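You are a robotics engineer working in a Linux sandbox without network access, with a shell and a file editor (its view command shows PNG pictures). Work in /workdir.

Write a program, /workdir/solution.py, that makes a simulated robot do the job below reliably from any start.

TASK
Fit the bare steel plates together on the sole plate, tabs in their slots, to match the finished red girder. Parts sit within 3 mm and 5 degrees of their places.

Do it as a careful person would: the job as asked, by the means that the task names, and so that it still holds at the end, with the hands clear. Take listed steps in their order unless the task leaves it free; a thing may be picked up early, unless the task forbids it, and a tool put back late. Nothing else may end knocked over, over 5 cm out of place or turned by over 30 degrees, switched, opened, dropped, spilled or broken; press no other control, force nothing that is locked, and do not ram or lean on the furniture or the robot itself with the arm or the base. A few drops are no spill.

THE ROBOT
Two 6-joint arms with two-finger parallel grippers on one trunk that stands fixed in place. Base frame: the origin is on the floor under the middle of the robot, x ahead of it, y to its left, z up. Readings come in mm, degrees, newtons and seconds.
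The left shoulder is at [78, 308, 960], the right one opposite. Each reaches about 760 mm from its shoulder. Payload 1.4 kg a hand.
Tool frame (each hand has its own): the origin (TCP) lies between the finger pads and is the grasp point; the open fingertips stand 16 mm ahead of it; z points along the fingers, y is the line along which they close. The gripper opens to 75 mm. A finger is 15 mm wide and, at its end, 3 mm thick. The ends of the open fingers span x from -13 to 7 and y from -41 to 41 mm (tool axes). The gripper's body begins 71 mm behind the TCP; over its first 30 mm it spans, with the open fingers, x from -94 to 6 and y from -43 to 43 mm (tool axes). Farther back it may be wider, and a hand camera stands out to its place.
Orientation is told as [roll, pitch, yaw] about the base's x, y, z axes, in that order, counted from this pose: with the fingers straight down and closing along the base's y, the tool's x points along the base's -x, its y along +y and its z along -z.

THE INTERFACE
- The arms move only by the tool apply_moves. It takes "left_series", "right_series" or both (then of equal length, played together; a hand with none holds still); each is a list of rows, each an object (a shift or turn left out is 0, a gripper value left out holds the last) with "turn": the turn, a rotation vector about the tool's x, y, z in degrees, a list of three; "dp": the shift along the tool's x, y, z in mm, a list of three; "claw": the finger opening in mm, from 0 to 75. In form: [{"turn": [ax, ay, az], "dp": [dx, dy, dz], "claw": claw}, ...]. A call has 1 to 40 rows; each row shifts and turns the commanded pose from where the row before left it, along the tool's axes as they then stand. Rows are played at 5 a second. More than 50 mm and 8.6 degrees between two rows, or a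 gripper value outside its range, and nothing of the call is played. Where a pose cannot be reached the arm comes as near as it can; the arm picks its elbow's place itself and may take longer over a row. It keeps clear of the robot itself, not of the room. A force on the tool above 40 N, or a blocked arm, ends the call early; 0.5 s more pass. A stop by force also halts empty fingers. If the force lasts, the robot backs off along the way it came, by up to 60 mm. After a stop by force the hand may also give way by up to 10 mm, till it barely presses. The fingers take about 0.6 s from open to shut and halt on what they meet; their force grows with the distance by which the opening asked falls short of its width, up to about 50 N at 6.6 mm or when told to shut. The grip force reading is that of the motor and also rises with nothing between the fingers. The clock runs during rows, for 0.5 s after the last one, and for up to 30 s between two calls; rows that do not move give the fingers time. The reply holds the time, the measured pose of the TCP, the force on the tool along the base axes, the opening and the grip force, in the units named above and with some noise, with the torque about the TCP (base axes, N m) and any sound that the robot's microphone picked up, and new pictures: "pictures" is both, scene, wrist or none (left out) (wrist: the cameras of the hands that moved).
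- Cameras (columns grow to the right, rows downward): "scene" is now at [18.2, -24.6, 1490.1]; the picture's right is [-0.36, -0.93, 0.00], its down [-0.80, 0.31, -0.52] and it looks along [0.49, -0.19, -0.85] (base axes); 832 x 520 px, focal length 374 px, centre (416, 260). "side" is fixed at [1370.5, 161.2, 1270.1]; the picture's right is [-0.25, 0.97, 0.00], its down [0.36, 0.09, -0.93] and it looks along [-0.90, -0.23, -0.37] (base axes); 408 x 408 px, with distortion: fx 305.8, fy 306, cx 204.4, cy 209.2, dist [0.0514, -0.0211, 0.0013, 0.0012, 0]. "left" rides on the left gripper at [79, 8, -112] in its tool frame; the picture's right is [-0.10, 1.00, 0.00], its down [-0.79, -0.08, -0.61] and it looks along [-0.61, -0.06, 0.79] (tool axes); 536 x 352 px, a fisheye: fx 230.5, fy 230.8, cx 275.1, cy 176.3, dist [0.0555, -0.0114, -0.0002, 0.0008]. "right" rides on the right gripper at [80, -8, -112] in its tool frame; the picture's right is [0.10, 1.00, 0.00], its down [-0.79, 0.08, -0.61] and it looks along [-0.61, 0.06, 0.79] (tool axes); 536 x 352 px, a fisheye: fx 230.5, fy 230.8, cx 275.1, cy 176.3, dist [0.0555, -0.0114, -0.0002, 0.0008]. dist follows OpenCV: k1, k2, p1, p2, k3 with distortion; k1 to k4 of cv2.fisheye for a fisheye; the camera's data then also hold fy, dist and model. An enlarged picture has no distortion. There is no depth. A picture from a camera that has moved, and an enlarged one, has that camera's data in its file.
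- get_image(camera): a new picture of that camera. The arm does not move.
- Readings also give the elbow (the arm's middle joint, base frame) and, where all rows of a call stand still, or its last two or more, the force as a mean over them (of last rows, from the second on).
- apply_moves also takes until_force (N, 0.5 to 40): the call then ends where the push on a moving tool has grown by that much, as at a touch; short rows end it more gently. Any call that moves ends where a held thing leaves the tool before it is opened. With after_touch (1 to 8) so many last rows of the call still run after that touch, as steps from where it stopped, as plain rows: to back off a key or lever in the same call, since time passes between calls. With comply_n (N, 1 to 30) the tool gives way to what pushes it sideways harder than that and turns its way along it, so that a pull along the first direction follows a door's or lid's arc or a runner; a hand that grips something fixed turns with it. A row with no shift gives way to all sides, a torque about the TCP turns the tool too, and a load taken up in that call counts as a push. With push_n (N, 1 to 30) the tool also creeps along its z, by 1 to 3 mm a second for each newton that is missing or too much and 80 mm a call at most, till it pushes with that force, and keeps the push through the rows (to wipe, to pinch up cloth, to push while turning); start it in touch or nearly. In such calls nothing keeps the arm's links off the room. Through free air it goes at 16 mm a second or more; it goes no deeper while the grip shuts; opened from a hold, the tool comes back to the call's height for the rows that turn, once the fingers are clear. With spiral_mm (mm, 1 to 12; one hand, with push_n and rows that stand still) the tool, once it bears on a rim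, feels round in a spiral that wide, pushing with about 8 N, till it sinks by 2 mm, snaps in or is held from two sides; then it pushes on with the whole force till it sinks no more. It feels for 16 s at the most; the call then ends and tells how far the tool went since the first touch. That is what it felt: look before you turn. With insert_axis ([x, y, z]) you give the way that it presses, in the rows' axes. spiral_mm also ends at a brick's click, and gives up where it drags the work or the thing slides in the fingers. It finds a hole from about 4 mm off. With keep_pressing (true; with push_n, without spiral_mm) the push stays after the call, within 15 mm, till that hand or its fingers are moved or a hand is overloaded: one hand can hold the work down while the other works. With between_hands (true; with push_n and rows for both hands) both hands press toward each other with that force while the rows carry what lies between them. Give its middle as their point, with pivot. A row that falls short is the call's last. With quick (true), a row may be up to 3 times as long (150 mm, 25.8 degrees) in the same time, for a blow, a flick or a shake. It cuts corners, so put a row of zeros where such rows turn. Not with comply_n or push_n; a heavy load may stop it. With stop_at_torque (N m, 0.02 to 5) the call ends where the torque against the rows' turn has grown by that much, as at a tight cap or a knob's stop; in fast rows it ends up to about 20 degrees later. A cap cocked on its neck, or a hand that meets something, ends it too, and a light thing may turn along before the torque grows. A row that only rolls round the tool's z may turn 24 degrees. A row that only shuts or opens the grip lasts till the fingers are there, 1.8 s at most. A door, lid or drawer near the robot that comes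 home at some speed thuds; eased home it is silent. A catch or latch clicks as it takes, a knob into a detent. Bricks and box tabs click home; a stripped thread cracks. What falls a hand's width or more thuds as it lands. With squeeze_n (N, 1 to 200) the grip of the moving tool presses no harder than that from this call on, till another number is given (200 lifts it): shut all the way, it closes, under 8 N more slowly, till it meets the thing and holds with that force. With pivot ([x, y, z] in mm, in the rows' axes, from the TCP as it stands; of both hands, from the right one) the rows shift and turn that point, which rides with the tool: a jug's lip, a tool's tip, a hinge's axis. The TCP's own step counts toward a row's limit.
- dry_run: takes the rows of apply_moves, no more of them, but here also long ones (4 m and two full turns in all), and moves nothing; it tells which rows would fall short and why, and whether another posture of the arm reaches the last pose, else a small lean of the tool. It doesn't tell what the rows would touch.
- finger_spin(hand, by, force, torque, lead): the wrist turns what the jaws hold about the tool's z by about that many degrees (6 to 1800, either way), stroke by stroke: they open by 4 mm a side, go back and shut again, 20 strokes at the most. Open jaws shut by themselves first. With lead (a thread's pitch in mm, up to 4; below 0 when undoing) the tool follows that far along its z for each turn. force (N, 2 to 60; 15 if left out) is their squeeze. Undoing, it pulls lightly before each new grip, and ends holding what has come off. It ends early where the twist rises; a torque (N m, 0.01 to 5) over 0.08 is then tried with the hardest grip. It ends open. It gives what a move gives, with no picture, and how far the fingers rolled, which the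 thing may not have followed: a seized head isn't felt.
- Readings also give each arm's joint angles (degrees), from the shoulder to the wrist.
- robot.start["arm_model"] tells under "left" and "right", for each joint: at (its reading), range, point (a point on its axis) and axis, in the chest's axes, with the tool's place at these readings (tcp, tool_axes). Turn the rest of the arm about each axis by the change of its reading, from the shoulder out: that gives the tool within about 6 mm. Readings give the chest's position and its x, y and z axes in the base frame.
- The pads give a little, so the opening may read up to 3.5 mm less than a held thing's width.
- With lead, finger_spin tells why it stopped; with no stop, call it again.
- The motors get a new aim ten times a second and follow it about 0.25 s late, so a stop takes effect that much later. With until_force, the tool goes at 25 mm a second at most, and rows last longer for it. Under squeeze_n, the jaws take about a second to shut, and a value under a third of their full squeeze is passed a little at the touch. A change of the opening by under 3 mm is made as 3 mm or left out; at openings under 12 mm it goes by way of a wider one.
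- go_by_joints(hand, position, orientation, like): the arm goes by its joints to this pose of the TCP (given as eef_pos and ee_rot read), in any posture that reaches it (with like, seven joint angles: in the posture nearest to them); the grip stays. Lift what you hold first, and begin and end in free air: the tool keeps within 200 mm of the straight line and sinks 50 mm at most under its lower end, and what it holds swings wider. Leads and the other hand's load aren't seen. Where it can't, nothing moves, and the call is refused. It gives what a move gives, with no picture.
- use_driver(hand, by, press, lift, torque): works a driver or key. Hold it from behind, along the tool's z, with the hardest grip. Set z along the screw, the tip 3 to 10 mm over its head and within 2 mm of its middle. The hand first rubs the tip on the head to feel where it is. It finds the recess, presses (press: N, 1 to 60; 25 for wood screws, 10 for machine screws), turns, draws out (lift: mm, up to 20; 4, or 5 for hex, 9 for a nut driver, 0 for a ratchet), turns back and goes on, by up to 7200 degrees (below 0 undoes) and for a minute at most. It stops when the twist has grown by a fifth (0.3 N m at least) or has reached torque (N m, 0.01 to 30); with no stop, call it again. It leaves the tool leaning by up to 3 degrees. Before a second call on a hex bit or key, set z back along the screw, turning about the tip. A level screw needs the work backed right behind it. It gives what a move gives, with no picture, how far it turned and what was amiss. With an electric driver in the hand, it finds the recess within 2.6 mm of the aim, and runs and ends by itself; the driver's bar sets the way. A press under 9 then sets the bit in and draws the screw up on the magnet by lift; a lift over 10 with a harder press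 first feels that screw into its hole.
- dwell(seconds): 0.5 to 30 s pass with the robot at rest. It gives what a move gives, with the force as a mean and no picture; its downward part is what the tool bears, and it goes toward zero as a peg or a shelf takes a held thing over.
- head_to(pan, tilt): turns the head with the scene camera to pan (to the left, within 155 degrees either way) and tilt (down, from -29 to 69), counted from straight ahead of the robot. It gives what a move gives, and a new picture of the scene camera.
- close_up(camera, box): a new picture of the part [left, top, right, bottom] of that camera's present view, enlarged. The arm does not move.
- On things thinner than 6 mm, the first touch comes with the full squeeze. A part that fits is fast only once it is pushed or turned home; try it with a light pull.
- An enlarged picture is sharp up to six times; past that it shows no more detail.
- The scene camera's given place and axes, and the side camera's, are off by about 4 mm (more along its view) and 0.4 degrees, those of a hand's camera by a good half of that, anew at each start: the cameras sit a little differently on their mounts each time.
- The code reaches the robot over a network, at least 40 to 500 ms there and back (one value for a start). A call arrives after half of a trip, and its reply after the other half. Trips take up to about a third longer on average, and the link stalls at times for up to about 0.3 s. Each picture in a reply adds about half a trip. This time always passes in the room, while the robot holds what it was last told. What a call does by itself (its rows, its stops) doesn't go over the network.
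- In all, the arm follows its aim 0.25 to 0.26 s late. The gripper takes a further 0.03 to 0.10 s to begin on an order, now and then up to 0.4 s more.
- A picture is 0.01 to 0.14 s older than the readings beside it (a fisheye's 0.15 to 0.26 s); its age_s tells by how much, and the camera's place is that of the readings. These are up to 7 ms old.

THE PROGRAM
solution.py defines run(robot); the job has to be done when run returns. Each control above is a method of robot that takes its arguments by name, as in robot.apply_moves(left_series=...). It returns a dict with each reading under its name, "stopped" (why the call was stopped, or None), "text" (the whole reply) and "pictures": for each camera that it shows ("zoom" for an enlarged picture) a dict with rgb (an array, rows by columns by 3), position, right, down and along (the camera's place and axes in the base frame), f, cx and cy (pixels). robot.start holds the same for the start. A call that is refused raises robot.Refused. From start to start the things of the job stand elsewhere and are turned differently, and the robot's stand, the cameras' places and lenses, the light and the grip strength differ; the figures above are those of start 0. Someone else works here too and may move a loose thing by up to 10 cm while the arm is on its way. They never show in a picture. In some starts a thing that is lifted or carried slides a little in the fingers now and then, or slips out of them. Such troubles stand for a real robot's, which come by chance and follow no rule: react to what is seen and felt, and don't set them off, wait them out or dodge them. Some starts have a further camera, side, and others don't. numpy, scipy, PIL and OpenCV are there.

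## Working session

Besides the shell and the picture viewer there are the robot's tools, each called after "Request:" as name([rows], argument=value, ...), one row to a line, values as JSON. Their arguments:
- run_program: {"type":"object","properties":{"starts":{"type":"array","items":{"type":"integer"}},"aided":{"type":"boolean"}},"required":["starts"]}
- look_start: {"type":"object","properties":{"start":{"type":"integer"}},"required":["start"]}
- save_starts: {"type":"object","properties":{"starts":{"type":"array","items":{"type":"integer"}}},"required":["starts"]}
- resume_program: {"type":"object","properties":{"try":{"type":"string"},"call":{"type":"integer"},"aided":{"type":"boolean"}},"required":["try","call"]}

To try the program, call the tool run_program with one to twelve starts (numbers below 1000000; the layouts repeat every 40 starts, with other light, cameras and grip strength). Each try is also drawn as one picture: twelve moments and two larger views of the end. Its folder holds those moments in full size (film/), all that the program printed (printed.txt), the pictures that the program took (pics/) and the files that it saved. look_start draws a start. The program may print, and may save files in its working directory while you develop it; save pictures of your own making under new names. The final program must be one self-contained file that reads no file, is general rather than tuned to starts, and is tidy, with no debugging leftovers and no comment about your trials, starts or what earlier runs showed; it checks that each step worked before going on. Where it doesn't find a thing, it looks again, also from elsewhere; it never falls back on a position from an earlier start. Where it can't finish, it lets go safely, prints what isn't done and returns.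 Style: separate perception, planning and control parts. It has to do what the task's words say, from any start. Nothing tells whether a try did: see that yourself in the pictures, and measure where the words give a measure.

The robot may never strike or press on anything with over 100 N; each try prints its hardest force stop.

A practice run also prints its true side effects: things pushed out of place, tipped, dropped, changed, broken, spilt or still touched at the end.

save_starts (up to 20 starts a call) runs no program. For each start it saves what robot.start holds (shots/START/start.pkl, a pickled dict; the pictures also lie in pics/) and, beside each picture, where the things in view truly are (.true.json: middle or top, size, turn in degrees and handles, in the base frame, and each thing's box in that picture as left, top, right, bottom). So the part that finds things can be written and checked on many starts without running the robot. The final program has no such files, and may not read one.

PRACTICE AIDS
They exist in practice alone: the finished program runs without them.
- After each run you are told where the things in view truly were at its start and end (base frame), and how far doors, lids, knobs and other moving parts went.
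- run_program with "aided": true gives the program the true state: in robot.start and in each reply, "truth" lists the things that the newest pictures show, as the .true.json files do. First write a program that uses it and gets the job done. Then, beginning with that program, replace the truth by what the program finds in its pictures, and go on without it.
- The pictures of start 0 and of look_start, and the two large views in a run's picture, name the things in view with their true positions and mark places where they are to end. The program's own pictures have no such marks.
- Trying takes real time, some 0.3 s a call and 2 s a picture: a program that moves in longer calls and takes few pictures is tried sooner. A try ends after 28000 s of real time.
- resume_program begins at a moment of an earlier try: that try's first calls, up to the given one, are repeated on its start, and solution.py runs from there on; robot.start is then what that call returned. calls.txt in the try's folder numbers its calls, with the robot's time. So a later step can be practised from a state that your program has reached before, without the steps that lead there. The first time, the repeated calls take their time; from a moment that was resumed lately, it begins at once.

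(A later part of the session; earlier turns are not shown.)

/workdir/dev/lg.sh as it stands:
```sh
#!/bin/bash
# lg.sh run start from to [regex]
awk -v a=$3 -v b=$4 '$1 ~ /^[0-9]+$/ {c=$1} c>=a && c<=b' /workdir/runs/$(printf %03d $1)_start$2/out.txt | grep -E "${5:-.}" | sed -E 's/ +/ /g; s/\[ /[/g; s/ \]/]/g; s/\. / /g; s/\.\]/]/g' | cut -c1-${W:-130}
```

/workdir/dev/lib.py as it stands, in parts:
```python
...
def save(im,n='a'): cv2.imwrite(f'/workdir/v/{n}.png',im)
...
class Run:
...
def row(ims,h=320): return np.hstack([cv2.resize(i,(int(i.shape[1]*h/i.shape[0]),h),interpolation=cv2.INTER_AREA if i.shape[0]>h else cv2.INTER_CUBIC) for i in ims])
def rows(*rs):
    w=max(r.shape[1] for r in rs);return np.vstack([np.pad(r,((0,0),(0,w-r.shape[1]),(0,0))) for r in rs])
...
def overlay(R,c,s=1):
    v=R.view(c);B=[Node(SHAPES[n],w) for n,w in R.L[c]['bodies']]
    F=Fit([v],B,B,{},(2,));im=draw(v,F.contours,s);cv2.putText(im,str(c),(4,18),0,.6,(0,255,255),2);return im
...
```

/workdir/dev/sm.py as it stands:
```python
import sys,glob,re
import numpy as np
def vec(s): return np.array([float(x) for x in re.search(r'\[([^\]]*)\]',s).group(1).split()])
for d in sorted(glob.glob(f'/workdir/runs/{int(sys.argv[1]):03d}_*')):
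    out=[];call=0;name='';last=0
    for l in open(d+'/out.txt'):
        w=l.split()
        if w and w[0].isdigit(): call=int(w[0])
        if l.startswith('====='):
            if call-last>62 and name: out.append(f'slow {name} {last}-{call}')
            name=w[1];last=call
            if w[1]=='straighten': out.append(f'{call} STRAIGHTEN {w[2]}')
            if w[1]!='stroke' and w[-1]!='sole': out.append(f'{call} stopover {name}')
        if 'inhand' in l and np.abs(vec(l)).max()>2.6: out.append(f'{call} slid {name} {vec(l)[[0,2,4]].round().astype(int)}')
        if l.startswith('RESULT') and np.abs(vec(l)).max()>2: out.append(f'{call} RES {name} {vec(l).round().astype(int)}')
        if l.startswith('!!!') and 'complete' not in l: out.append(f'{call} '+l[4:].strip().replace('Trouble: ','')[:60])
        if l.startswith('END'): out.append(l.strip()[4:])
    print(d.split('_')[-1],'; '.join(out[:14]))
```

```bash
cd /workdir/dev; python3 sm.py 18 | sed 's/e held thing left the too//g'; for s in 20 22 41; do grep -E "^[0-9]+ [lr] |=====" ../runs/018_start$s/out.txt | awk '/=====/{g=$0} /left the tool/{print g; print a; print b; print $0} {a=b;b=$0}' | sed -E 's/ +/ /g; s/\[ /[/g; s/ \]/]/g; s/ err \[[^]]*\]//; s/\([a-z]+ hand\): the held.*measured one//' | cut -c1-200; done
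```

```text
start20 38 slid stiffener [ 0 -4  0]; 84 T stiffener ; 155 slid gusset [ -2 -17   1]; 179 slid cleat [ -9 -18   1]; 526 slid gusset [ 2 -5 -3]; real 1499 cpu 162 MB 271
start22 37 slid stiffener [ -8 -18   1]; 56 T end plate ; 81 slid stiffener [ 0 -4  0]; 279 slid flange [ 0 -4  0]; 303 T stiffener ; real 1792 cpu 262 MB 270
start23 109 slid stiffener [ -8 -17   2]; 394 slid stiffener [ 2 -6  2]; 531 slid gusset [-4  1  0]; real 1583 cpu 167 MB 270
start41 38 slid stiffener [ 0 -3  0]; 156 T gusset ; 247 T web ; 486 slid cleat [-5  1  0]; real 1658 cpu 219 MB 269
start52 65 slid end [-10 -23   1]; 115 slid stiffener [ 1 -7  0]; 139 slid end [ 0 -6  0]; 321 slid stiffener [-4 -1  0]; 349 slid end [-5  0  0]; 522 slid cleat [-3 -2  5]; real 1832 cpu 221 MB 270
start76 real 1632 cpu 221 MB 271
===== stiffener left [-4.5 0. 54.4 0. -20. 0.] sole
81 l [547.4 301. 800.5 -0.1 -19.8 0.1] F [-0.4, 0.0, 0.1] w 5.9 
83 l [545.8 300.7 825.3 -0.1 -19.7 0.] F [0.3, 0.1, -3.0] w 5.9 
84 l [523.2 301.4 889.3 -0.2 -22.2 0.1] F [0.5, 0.1, 0.3] w 0.0 stopped in row 4 
===== end plate left [-4.5 0. 82. 0. -20. 0.] sole
53 l [444.6 250.9 832. -0.1 -20.3 0.2] F [0.0, -0.7, 0.1] w 5.8 
55 l [444.2 251.9 859.6 -0.2 -20.1 0.2] F [0.0, -0.2, -4.2] w 5.8 
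56 l [393.2 257.9 955.9 -0.5 -22.5 0.5] F [2.2, -0.6, 0.1] w 0.0 stopped in row 7 
===== stiffener left [-4.5 0. 54.4 0. -20. 0.] sole
298 l [441.7 200.7 833.7 -0.4 -20.1 0.] F [0.1, 0.3, -4.0] w 5.8 
302 l [384.8 216.4 924.5 -0.4 -20. 0.2] F [1.5, -0.6, -2.8] w 5.8 
303 l [414.2 208.9 898.5 -0.8 -21.3 0.5] F [0.6, -0.8, 0.8] w 0.0 stopped in row 3  !!! thud
===== gusset right [3.5 0. 38. 0. -20. 0.] sole
153 r [357.3 -317.8 782.9 -0.2 -19.8 -0.4] F [-0.3, 0.5, 0.1] w 17.4 
154 r [357.4 -317.7 783. -0.3 -19.8 -0.4] F [-1.1, -1.6, 0.5] w 5.6 
156 r [361.4 -317.6 813.7 -0.4 -20.6 -0.4] F [-0.3, -0.6, -0.5] w 0.0 stopped in row 8 
===== web right [7.5 0. 69.4 0. -20. 0.] sole
244 r [504.7 -237.3 813.4 -0.1 -19.9 90.1] F [-3.0, -1.0, -0.1] w 5.9 
246 r [504.6 -237.1 839.9 0.1 -20. 89.9] F [-0.2, 0.5, -6.5] w 5.9 
247 r [455.9 -242.9 945.9 -3.4 -20.5 91.] F [-0.3, 0.6, -0.1] w 0.0 stopped in row 7 
```

```bash
cd /workdir/dev; for a in "52 56 72" "22 28 44"; do W=170 bash lg.sh 18 $a '^[0-9]+ [lr] |inhand|miss' | sed 's/ err \[[^]]*\]//'; done; cat > x4.py <<'E'
from lib import *
R=Run(18,52);a=[overlay(R,c,2) for c in R.f if 61<c<66]
R=Run(18,22);b=[overlay(R,c,2) for c in R.f if 33<c<38]
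save(rows(row(a,380),row(b,380)))
E
python3 x4.py
```

```text
56 l [498.2 98.1 828.4 -0 -19.8 -0.1] F [0.2, -0.7, 0.6] w 27.9 
58 l [499 98.9 827.9 0.2 -19.9 -0.1] F [-0.4, 1.1, 0.9] w 5.9 
60 l [499.5 98.2 857.9 0 -20.3 -0.1] F [-1.4, 0.2, -4.2] w 5.3 
61 l [445.3 123.9 948.6 0 -20.2 -0.1] F [1.8, -0.5, -3.7] w 5.3 
62 l [499 100.3 860.3 -0.1 -19.9 -0.2] F [-1.6, 0.5, -4.0] w 5.3 
 miss [-0.9 0.4 32 -0.1 0.1 -0.1]
 inhand [-9.6 0 -23.4 0.1 1 -0.1] [[0.26, 0.21, 0.07], [0.64, 0.57, 0.66]]
66 l [506.2 98.8 873.7 0.1 -20.6 -0.2] F [0.4, 0.9, -4.5] w 5.3 
68 l [506.9 99.1 878.1 0.2 -21.1 -0.2] F [0.7, -1.1, -4.2] w 5.3 
70 l [502 99.4 862 0.2 -19.8 -0.2] F [1.4, -0.5, -2.8] w 5.3 
71 l [504.9 98.7 851.8 -0 -20.6 -0.2] F [-0.3, 0.9, -3.9] w 5.3 
 miss [-1.3 0.2 1 -0.1 0.3 -0.1]
29 l [443.2 201.2 804 -0.2 -19.7 0.1] F [-1.1, 0.5, 0.9] w 5.8 
31 l [443.7 200.4 831.9 -0.2 -20 -0.1] F [0.2, 0.5, -2.7] w 5.6 
32 l [384.7 214.1 921.8 -0.4 -20 -0.1] F [1.9, 0.2, -2.9] w 5.6 
33 l [441.2 200.1 834.4 -0.1 -19.6 0.3] F [-1.5, 0.2, -2.6] w 5.6 
 miss [-2.2 -1.4 30.1 -0.1 0.1 0]
 inhand [-8.2 1 -17.9 0.7 1.4 0.5] [[0.38, 0.23, 0.19], [0.6, 0.59, 0.67]]
38 l [449.4 201.7 847.6 -0.7 -20.8 0.1] F [0.7, 0.5, -2.7] w 5.6 
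40 l [444.4 201.4 835 -0.7 -20.3 -0.3] F [0.1, -0.6, -2.2] w 5.6 
41 l [447.2 200.9 822 -0.8 -20.8 -0.2] F [-0.7, -0.3, -1.8] w 5.6 
 miss [-1.9 0.2 0.3 -0 0.3 -0.2]
43 l [447.2 201.3 821.9 -0.8 -20.9 -0.2] F [-2.3, -1.1, 1.0] w 5.6 
44 l [446.5 201.2 821.6 -0.8 -20.9 -0.2] F [1.1, -0.6, -0.2] w 27.5 
```

View /workdir/v/a.png

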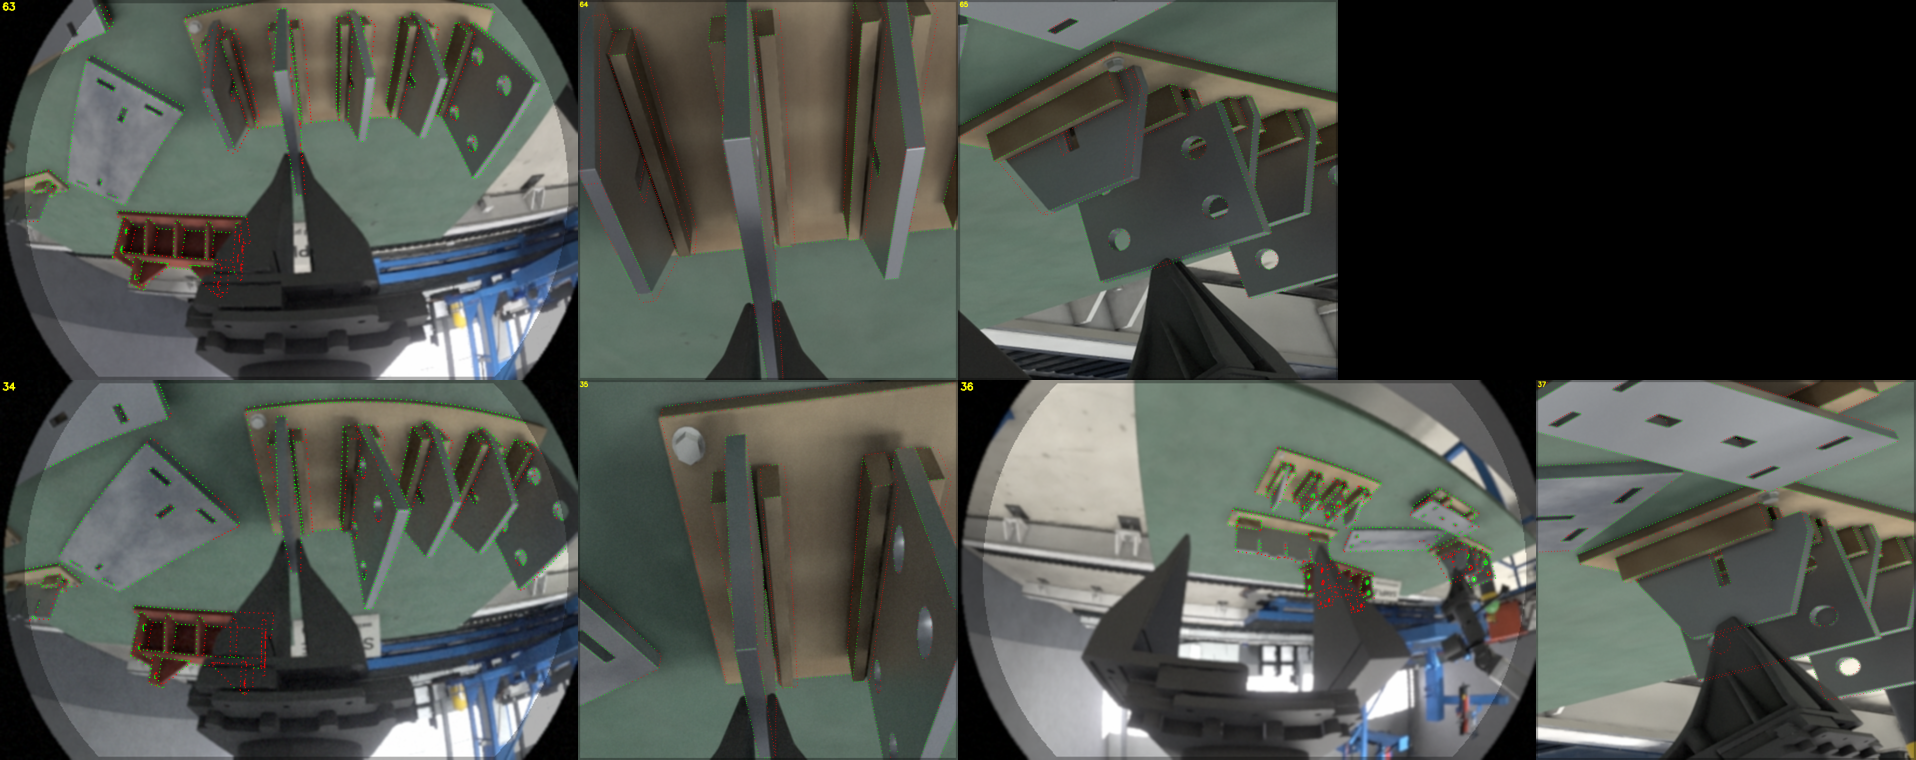

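```bash
cd /workdir && bash dev/mk.sh && wc -l solution.py src/*.py && cat dev/mk.sh
```

```text
2259 solution.py
  2259 solution.py
   108 src/00_head.py
   215 src/10_shapes.py
   273 src/20_vision.py
    16 src/25_scene.py
   200 src/30_survey.py
    97 src/35_hand_eye.py
   124 src/40_kin.py
   307 src/50_plan.py
   178 src/55_site.py
   147 src/60_arm.py
   371 src/70_work.py
   169 src/80_job.py
  4464 total
#!/bin/bash
cd /workdir
if [ "$1" = final ]; then cat src/[0-8]*.py | grep -v '^ *DBG(' > solution.py; else cat src/[0-8]*.py dev/dbg.py $1 > solution.py; fi
python3 -m py_compile solution.py && wc -l solution.py; rm -rf __pycache__
```

```bash
cd /workdir && cat src/80_job.py
```

```text
# ---------------------------------------------------------------------------
# The job
# ---------------------------------------------------------------------------

ATTEMPTS = 5
INSPECTIONS = (4, len(PLACES))  # with so many plates in: before the flange covers them, and at the end


class Job:
    """Surveys the bench, brings the sole plate within reach and fits the plates in order."""

    def __init__(self, robot):
        self.arms = {side: Arm(robot, side) for side in ("left", "right")}
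        self.surveyor = Surveyor(robot)
        self.scene = self.planner = self.sites = None
        self.workers = {}

    def prepare(self):
        for arm in self.arms.values():
            arm.go_home_by_joints()
        self.scene = self.surveyor.survey()
        self.workers = {side: Worker(arm, self.scene) for side, arm in self.arms.items()}
        self.planner = TransferPlanner(self.scene, {side: arm.calibration for side, arm in self.arms.items()})
        for worker in self.workers.values():
            self.persist(worker.calibrate)

    def persist(self, step, *arguments):
        """Does a step; after a trouble it clears the hands, looks at the bench anew and tries again."""
        for attempt in range(ATTEMPTS):
            try:
                if attempt:
                    self.take_stock()
                return step(*arguments)
            except Trouble as trouble:
                print(f"Trouble: {trouble}.")
        raise Trouble("a step failed too often")

    def plate_at(self, index):
        shape, place = PLACES[index]
        plates = self.scene.landmarks(self.scene.sole) if self.scene else []
        return next((plate for plate in plates if plate.shape is shape and is_seated(plate, place)), None)

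    def is_done(self, index):
        plate = self.plate_at(index)
        return plate is not None and is_true(plate, PLACES[index][1])

    def find_again(self, plates):
        for body in self.surveyor.update(self.scene, plates):
            raise Trouble(f"the {body.shape.name} is not to be found")

    def inspect(self, loose_plates=()):
        """Measures how the plates sit on the sole plate, with the head's camera and both hands' from their homes."""
        scene, sole = self.scene, self.scene.sole
        for worker in self.workers.values():
            worker.go_home()
        self.find_again(loose_plates)
        views = [self.surveyor.sole_view]
        for worker, other in itertools.permutations(self.workers.values()):
            views += worker.watch(sole.corners(10, 120), sole, other.arm) if scene.landmarks(sole)[1:] else []
        lost = []
        for plate in scene.landmarks(sole)[1:]:
            support = refit(views, plate, scene.bodies(), 12, 10)
            DBG('   sits',plate.shape.name,twist(plate.local)[:3],'%.1f %.1f'%(tilt_of(plate.local),yaw_of(plate.local)))
            if support is not None and support < 0.25:
                lost.append(plate)
        if lost:
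            self.find_again(lost)

    def take_stock(self):
        for worker in self.workers.values():
            worker.withdraw()
        busy = [arm.load for arm in self.arms.values()] + self.scene.landmarks(self.scene.sole)
        self.inspect([plate for plate in self.scene.plates if plate not in busy])

    def employ(self, side):
        """The worker of this side and the other one, who goes home first."""
        other = self.workers["left" if side == "right" else "right"]
        other.go_home()
        return self.workers[side], other

    def bring_sole_within_reach(self):
        self.sites = self.sites or SitePlanner(self.planner)
        for _ in range(8):
            stroke = self.sites.next_stroke()
            if stroke is None:
                break
            DBG('===== stroke',stroke.side,stroke.point,stroke.relief,desc(stroke.grasp.tool),twist(stroke.path[-1]))
            worker, _ = self.employ(stroke.side)
            worker.pull(stroke)
            worker.go_home()
            self.find_again([])
        self.scene.sole.local = self.sites.better_way_round()

    def fill(self, index):
        """Carries a plate to the place with this index, by way of the bench if it needs another grasp."""
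        shape, place = PLACES[index]
        for _ in range(5):
            fitted = [self.plate_at(other) for other in range(len(PLACES))]
            if fitted[index]:
                return
            holder = next((worker for worker in self.workers.values() if worker.arm.load), None)
            if holder is None:
                plates = [plate for plate in self.scene.plates if plate.shape is shape and plate not in fitted]
                places = [later for (like, later), plate in zip(PLACES, fitted) if like is shape and not plate]
                transfer = self.planner.next_transfer(plates, places)
            elif holder.arm.load.shape is shape:
                transfer = self.planner.onward_transfer(holder.arm.load, holder.arm.side, holder.grasp, place)
            else:
                transfer = Transfer(holder.arm.load, holder.arm.side, holder.grasp, holder.source)
            DBG('=====',shape.name,transfer.side,desc(transfer.grasp.tool),transfer.grasp.width,'sole' if transfer.target.parent else twist(transfer.target.local))
            worker, watcher = self.employ(transfer.side)
            if holder is None:
                worker.grab(transfer.plate, transfer.grasp)
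                worker.lift()
            Insertion(worker, watcher, transfer.target).run()
        raise Trouble(f"the {shape.name} did not get to its place")

    def straighten(self, index):
        """Sets the plate in a place true; gives whether a hand could get at it."""
        transfer = self.planner.adjustment(self.plate_at(index), PLACES[index][1])
        if transfer:
            DBG('===== straighten',transfer.plate.shape.name,transfer.side,desc(transfer.grasp.tool),'sole')
            worker, watcher = self.employ(transfer.side)
            worker.grab(transfer.plate, transfer.grasp)
            Insertion(worker, watcher, transfer.target).adjust()
        return transfer is not None

    def complete(self, count):
        """Sees to it that the first so many places are filled and their plates sit true."""
        for _ in range(3):
            for index in range(count):
                self.fill(index)
            if count not in INSPECTIONS and self.is_done(count - 1):
                return
            self.inspect()
            faults = [index for index in range(count) if not self.is_done(index)]
            if not [index for index in faults if not self.plate_at(index) or self.straighten(index)]:
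                return

    def build(self):
        self.prepare()
        self.persist(self.bring_sole_within_reach)
        for count in range(1, len(PLACES) + 1):
            self.persist(self.complete, count)

    def leave(self):
        """Puts back what the hands still hold, or else on the bench, and takes them clear of the work."""
        for worker, other in itertools.permutations(self.workers.values()):
            arm = worker.arm
            for attempt in range(4):
                try:
                    worker.withdraw()
                    if arm.load and attempt == 0:
                        Insertion(worker, other, worker.source).run()
                    elif arm.load:
                        worker.set_down(self.planner.parking_spot(arm.load, arm.side, worker.grasp))
                except (Trouble, arm.robot.Refused) as trouble:
                    print(f"Trouble: {trouble}.")


def run(robot):
    job = Job(robot)
    try:
        job.build()
    except (Trouble, robot.Refused) as trouble:
        print(f"Stopping: {trouble}.")
    job.leave()
    missing = [shape.name for index, (shape, _) in enumerate(PLACES) if not job.is_done(index)]
    print("Not properly fitted: " + ", ".join(missing) + "." if missing else "The girder is complete.")
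```

```bash
cd /workdir && cat src/70_work.py
```

```text
# ---------------------------------------------------------------------------
# Control: one arm at work
# ---------------------------------------------------------------------------

FINGERTIP = np.array([0.0, 0.0, 14.0])


class Worker:
    """Moves an arm about the scene by what its camera sees, and takes hold of things."""

    def __init__(self, arm, scene):
        self.arm, self.scene = arm, scene
        self.at_home = True
        self.grasp = self.source = self.home_view = None

    def go(self, goal):
        arm = self.arm
        self.at_home, self.home_view = False, None
        arm.follow(plan_route(arm.calibration, arm.calibration.tool(arm.aim), goal, hand_spheres(arm.opening, arm.load),
                              self.scene.bodies(arm.load), self.scene.bench_height))

    def go_home(self):
        if not self.at_home:
            self.go(self.arm.calibration.tool(self.arm.kinematics.joints(self.arm.home)))
            self.at_home = True

    def view(self, box=None):
        view = self.arm.view(box)
        mask_fingers(view, self.arm.opening)
        return view

    def look(self, support):
        """Finds the hand's true pose from a picture, above all against a support and what stands on it."""
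        arm, view = self.arm, self.view()
        self.check_grip()
        arm.hand.local, doubt = arm.calibration.predict(arm.joints)
        if not locate_hand(view, self.scene.bodies(), 2 * doubt, support):
            name = support.shape.name if support else "bench"
            raise Trouble(f"the {arm.side} hand's camera does not show the {name} where it was")
        arm.calibration.learn(arm.hand.local)
        return view

    def calibrate(self):
        """Finds the camera's place on the hand, and the joints' offsets with the arm bent and stretched."""
        arm = self.arm
        shoulder, sole = arm.kinematics.base, self.scene.sole.local[:3, 3]
        way = unit((sole - shoulder) * (1, 1, 0))
        for distance, height, tilt in ((340, 175, 15), (540, 150, 30)):
            point = np.r_[(shoulder + distance * way)[:2], sole[2] + height]
            self.go(above(arm.calibration, fingertips_at(point, np.degrees(np.arctan2(way[1], way[0])), tilt), 10))
            if tilt < 20:
                given = arm.camera.local
                if calibrate_mount(arm.view(FINGER_BOX), arm.opening) < 0.5:
                    arm.camera.local = given
            self.look(None)
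        self.go_home()

    def watch(self, points, support, other_arm):
        """An enlarged picture of the points from the home pose, located by the support; a list of one or none."""
        hand, bodies = self.arm.hand, self.scene.bodies()
        if self.home_view is None:
            self.home_view = self.view()
            mask_other_hand(self.home_view, other_arm.hand.local, other_arm.opening)
            locate_hand(self.home_view, bodies, (4, 4, 4, 2, 2, 2))
        box = self.home_view.box_around(points)
        if box is None:
            return []
        view, landmarks, mount = self.view(box), self.scene.landmarks(support), self.arm.camera.local
        mask_other_hand(view, other_arm.hand.local, other_arm.opening)
        before = hand.local
        search([view], landmarks, bodies, hand, mount @ poses(lattice((0, 0, 0, 1, 1, 0), 0.08)) @ inverse(mount))
        fit = Fit([view], landmarks, bodies, {hand: (3, 3, 3, 0.5, 0.5, 0.5)}, (6, 4, 2))
        DBG(view.n,'  watch',box,offset(before,hand.local),'%.2f'%fit.support(),int(fit.count()))
        if fit.support() > GOOD_SUPPORT and fit.count() > 60:
            return [view]
        hand.local = before
        return []

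    def settle(self, goal, support, tolerance, tries=4):
        """Corrects the tool's place until the camera finds it near enough to the pose that goal gives."""
        for attempt in range(tries):
            self.look(support)
            self.arm.accept_position()
            miss = (goal() - self.arm.hand.local)[:3, 3]
            if np.linalg.norm(miss * (1, 1, 0.5)) < tolerance or attempt == tries - 1:
                return
            self.arm.move(goal())

    def fits(self, grasp):
        return abs(self.arm.opening - grasp.width) < 3

    def check_grip(self):
        if self.grasp and not self.fits(self.grasp):
            raise Trouble(f"the {self.arm.side} hand has no hold of the plate")

    def take_hold(self, body, grasp):
        """Lowers the open fingers around a body and shuts them."""
        arm, scene = self.arm, self.scene
        support = body if body is scene.sole else body.parent
        arm.grip(grasp.opening)
        self.go(above(arm.calibration, body.world @ grasp.tool, 55))
        view = self.look(support)
        if body is not support:
            doubt = (2, 1, 0.1, 0.5, 0.1, 1) if support else (3, 3, 0.1, 0.5, 0.1, 3)
            fit = Fit([view], [body], scene.bodies(), {body: doubt})
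            DBG('   seen %.2f'%fit.support(),int(fit.count()))
            if fit.support() < 0.3:
                raise Trouble(f"the {body.shape.name} is not where it was")
        tool = Node(local=grasp.tool, parent=body)
        depth = body.shape.high[2] - apply(grasp.tool, FINGERTIP)[2]
        tight = grasp.opening - grasp.width < 8
        arm.accept_position()
        for _ in range(4):
            arm.move(raised(tool.world, depth + 8))
            self.settle(lambda: raised(tool.world, depth + 8), support, max(1.3, (grasp.opening - grasp.width) / 6))
            arm.move(tool.world, speed=20 if tight else 30)
            self.look(support)
            self.close_in(tool.world, UP if tight else 1)
            if (arm.hand.local - tool.world)[2, 3] < min(depth + 1, 5):
                arm.grip(0)
                if self.fits(grasp):
                    self.grasp = grasp
                    return self.look(support)
                arm.grip(grasp.opening)
        grasp.cost += 3
        raise Trouble(f"the fingers do not get around the {body.shape.name}")

    def close_in(self, goal, axes):
        """Makes up, along the base's axes with these weights, for what the joints' friction held the tool back."""
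        arm = self.arm
        for _ in range(2):
            miss = (goal - arm.hand.local)[:3, 3] * axes
            if np.linalg.norm(miss) > 1.5:
                arm.accept_position()
                arm.move(pose(miss) @ arm.hand.local)

    def grab(self, plate, grasp):
        """Takes hold of a plate and notes how it sits in the fingers."""
        arm = self.arm
        view = self.take_hold(plate, grasp)
        Fit([view], [plate], self.scene.bodies(), {plate: (1, 1, 0.1, 2, 0.1, 1)})
        self.source = Node(local=plate.local, parent=plate.parent)
        plate.hang_on(arm.hand)
        DBG('   grasp dev',offset(inverse(grasp.tool),plate.local))
        arm.load = plate
        arm.accept_position()

    def lift(self):
        self.arm.move(self.arm.hand.local, raised(self.arm.hand.local, RACK_LIFT), speed=25)
        self.check_grip()

    def let_go(self):
        """Opens the fingers without disturbing what they hold, and lifts them clear."""
        arm, opening = self.arm, self.grasp.opening
        arm.relax()
        self.grasp = None
        arm.grip(opening)
        self.rise(38)

    def rise(self, height):
        arm, tool = self.arm, self.arm.hand.local
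        arm.move(raised(tool, 15), above(arm.calibration, tool, height - 10, slack=2),
                 above(arm.calibration, tool, height), speed=30)

    def set_down(self, place):
        """Stands the plate in the hand on the bench without looking, when it cannot be used."""
        plate = self.arm.load
        tool = place @ inverse(plate.local)
        self.go(above(self.arm.calibration, tool, 30))
        self.arm.move(raised(tool, -5), speed=25)
        plate.parent, plate.local = None, place
        self.let_go()

    def pull(self, stroke):
        """Slides the sole plate by a stroke, steering by where the hand has got to."""
        arm, sole = self.arm, self.scene.sole
        goal = apply(stroke.path[-1], stroke.point)
        self.take_hold(sole, stroke.grasp)
        arm.accept_position()
        tool = inverse(sole.local) @ arm.hand.local
        remaining, stalls = np.inf, 0
        while stalls < 3:
            way = goal - apply(sole.local, stroke.point)
            stalls += np.linalg.norm(way) > remaining - 1
            remaining = np.linalg.norm(way)
            DBG('   pull',twist(sole.local),way)
            if remaining < 1.5:
                break
            site, rows, length = sole.local, [], min(remaining + stalls, 35)
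            for _ in range(count := int(length / 6) + 1):
                shift, turn, force = slide(stroke.point, unit(way) @ site[:3, :3], stroke.relief)
                site = site @ pose(shift * length / count, turn * length / count)
                rows += arm.rows_toward(site @ tool, 70, site[:3, :3] @ force, FINGERTIP)
            arm.play(rows + rest(1))
            self.check_grip()
            site = arm.hand.local @ inverse(tool)
            sole.local = level_pose(*apply(site, stroke.point)[:2], sole.local[2, 3], yaw_of(site)) @ pose(np.negative(stroke.point))
        self.let_go()

    def withdraw(self):
        """Gets the hand clear after a trouble, with the plate if it still holds one."""
        arm = self.arm
        if arm.load and not self.fits(self.grasp):
            arm.load.parent, arm.load.local = self.source.parent, self.source.local
            arm.relax()
        if self.at_home:
            return
        if not arm.load:
            self.grasp = None
            arm.relax()
            if arm.is_shut:
                arm.grip(min(max(arm.opening + 5, 13), 75))
        self.rise(LAP_TOP.get(arm.load.shape, 25) + 20 if arm.load else 35)
        self.go_home()


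# ---------------------------------------------------------------------------
# Control: setting a plate into its slots
# ---------------------------------------------------------------------------

MOUTH = {WEB: 9, STIFFENER: 31.3, FLANGE: 5.4, END_PLATE: 9, CLEAT: 5.4, GUSSET: 19.1}
LAP_TOP = {STIFFENER: 64, GUSSET: 52}
TOUCH = 2.0  # newtons


class Insertion:
    """Brings the plate in a worker's hand to a target, while the other hand's camera watches from the side.

    Heights count from the target: at top the plate enters the notch of the plate that it crosses,
    and at mouth its own tabs or notch begin to guide it.
    """

    def __init__(self, worker, watcher, target):
        self.worker, self.watcher, self.target = worker, watcher, target
        self.arm, self.scene, self.plate, self.support = worker.arm, worker.scene, worker.arm.load, target.parent
        shape = self.plate.shape
        self.top = self.mouth = RAIL_HEIGHT if self.support and self.support.shape in STOCK else 0
        self.outward, self.view = 0, None
        if self.support is self.scene.sole:
            self.top, self.mouth = LAP_TOP.get(shape, MOUTH[shape]), MOUTH[shape]
            self.outward = np.sign(target.local[:3, 3] @ target.local[:3, 1]) * (shape is END_PLATE)
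        self.crosses = self.top > self.mouth

    def tool_for(self, x=0.0, y=0.0, z=0.0, turn=ZERO):
        return self.target.world @ pose((x, y, z), turn) @ inverse(self.plate.local)

    def miss(self):
        self.view = self.worker.look(self.support)
        DBG('   miss',offset(self.target.world, self.plate.world))
        return offset(self.target.world, self.plate.world)

    def rows(self, goal, press, push=ZERO):
        """Rows to a goal while the plate's foot presses down and pushes along the target's axes."""
        force = self.target.world[:3, :3] @ push - UP * press
        return self.arm.rows_toward(goal, 25, force, self.plate.local[:3, 3])

    def side_views(self):
        around = np.vstack([self.plate.corners(18), apply(self.target.world, lattice((60, 60, 0), 60) - UP * 25)])
        return self.watcher.watch(around, self.support, self.arm)

    def measure_load(self, margin=0.03):
        """Finds how the plate sits in the fingers, from the hand's last look and two enlarged pictures."""
        views = [self.view, self.worker.view(LOAD_BOX), *self.side_views()]
        if locate_load(views, self.plate, self.scene.bodies(), margin) < 0.3:
            raise Trouble(f"the {self.plate.shape.name} is not clearly seen in the fingers")
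        if self.arm.calibration.slack(np.array([self.tool_for(), self.tool_for(z=self.mouth + 3)])).min() < -1:
            raise Trouble(f"the {self.plate.shape.name} cannot reach its place as it is held")

    def waypoint(self, height, aside=0.0):
        """The tool's pose for a height; a plate that crosses another is turned as far as the arm needs and may."""
        freedom = np.clip((height - self.mouth - 6) / (self.top - self.mouth), 0, 1) if self.crosses else 0
        turns = freedom * lattice((8, 18, 0), (2, 3, 1))
        tools = np.array([self.tool_for(y=aside, z=height + abs(turn[1]) / 3, turn=turn) for turn in turns])
        return tools[np.argmax(np.minimum(self.arm.calibration.slack(tools), 8) - np.abs(turns) @ (0.3, 0.1, 0))]

    def run(self):
        self.worker.go(above(self.arm.calibration, self.waypoint(self.top + 6, self.outward * 28), 22))
        self.miss()
        self.measure_load()
        self.arm.accept_position()
        for attempt in range(5):
            if self.lower(attempt > 0) and self.engage() and self.seat():
                return self.release()
            self.arm.move(raised(self.arm.hand.local, 4), speed=25)
        raise Trouble(f"the {self.plate.shape.name} does not go into its slots")

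    def adjust(self):
        """Sets a plate true that is in its slots already."""
        self.miss()
        self.measure_load()
        self.arm.accept_position()
        self.seat()
        self.release()

    def lower(self, measure_again):
        """Lines the plate up over the target and lowers it to the mouth of its slots."""
        def hover():
            return self.waypoint(self.top + 6, self.outward * 5)

        self.arm.move(hover(), speed=30)
        if measure_again:
            self.miss()
            self.measure_load()
        self.worker.settle(hover, self.support, 1.7 if self.mouth else 4)
        for height in (self.top - 10, self.mouth + 6) if self.crosses else ():
            self.arm.move(self.waypoint(height), speed=25)
            miss = self.miss()
            if (self.arm.hand.local - self.waypoint(height))[2, 3] > 6:
                return False
            if np.abs(miss[:2]).max() > 1.5:
                self.arm.accept_position()
                self.arm.move(self.waypoint(height), speed=25)
        entered = self.tool_for(z=self.mouth - (7 if self.crosses else 2.5))
        rows = self.rows(self.tool_for(z=self.mouth + 4), 0) + self.rows(entered, 0) + rest(1)
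        self.arm.play(rows + self.rows(entered, TOUCH if self.mouth and not self.crosses else 0.5) + rest(1))
        return True

    def engage(self):
        """Nudges the plate toward its slots, pressing lightly, until it drops in."""
        if not self.mouth:
            return True
        for nudge in range(5):
            miss = self.miss()
            if abs(miss[0]) > (7 if self.crosses else 4) or abs(miss[1]) > 5:
                return False
            if miss[2] < self.mouth - 2.5:
                return True
            if nudge == 4:
                return False
            push = -unit(miss[:3] * (0.5, 1, 0)) * (0.9 + 0.3 * nudge)
            rows = self.rows(self.tool_for(z=self.mouth - 1), TOUCH, push / 2)
            for share, press, yaw in ((1, TOUCH, 0), (1, TOUCH, 1), (1, TOUCH, -1), (0, 2 * TOUCH, 0.7), (0, 2 * TOUCH, 0)):
                rows += self.rows(self.tool_for(z=self.mouth - 1, turn=(0, 0, yaw - miss[5] / 2)), press, push * share)
            self.arm.play(rows + rest(1))

    def seat(self):
        """Presses the plate home, rocking it if it binds, and checks from both sides that it is there."""
        def is_home(presses):
            miss, leeway = offset(self.target.world, self.plate.world), presses * (0.6 if self.crosses else 0.3)
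            gap = miss[2] + abs(np.radians(miss[4])) * self.plate.shape.high[0] / 2
            return np.abs(miss[:2]).max() < 2.5 + leeway and gap < 1.6 + leeway

        if not self.mouth:
            return self.miss()[2] < 2
        rows = self.rows(self.tool_for(), 0.5) if self.crosses else []
        for attempt in range(4):
            rock = np.array([(1, 0, 1), (-1, 1, -1), (0, -1, 0)]) * (1 + attempt / 2) if attempt else []
            for turn in (*rock, ZERO):
                rows += self.rows(self.tool_for(turn=turn), TOUCH + attempt)
            self.arm.play(rows + rest(1))
            if np.abs(self.miss()[:2]).max() > 5:
                return False
            if is_home(attempt):
                self.measure_load(margin=0.12)
                if is_home(attempt):
                    return True
            rows = []
        return False

    def release(self):
        """Lets go of the plate, and checks that it stays at the target."""
        plate, place = self.plate, self.target.local
        plate.parent, plate.local = self.support, place
        self.worker.let_go()
        views = [self.worker.look(self.support), *self.side_views()]
        support = refit(views, plate, self.scene.bodies(), 4, 10)
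        DBG('RESULT',plate.shape.name,offset(place,plate.local))
        on_sole = self.support is self.scene.sole
        if (support is not None and support < GOOD_SUPPORT) or (on_sole and not is_seated(plate, place)):
            raise Trouble(f"the {plate.shape.name} did not stay in its place")
```

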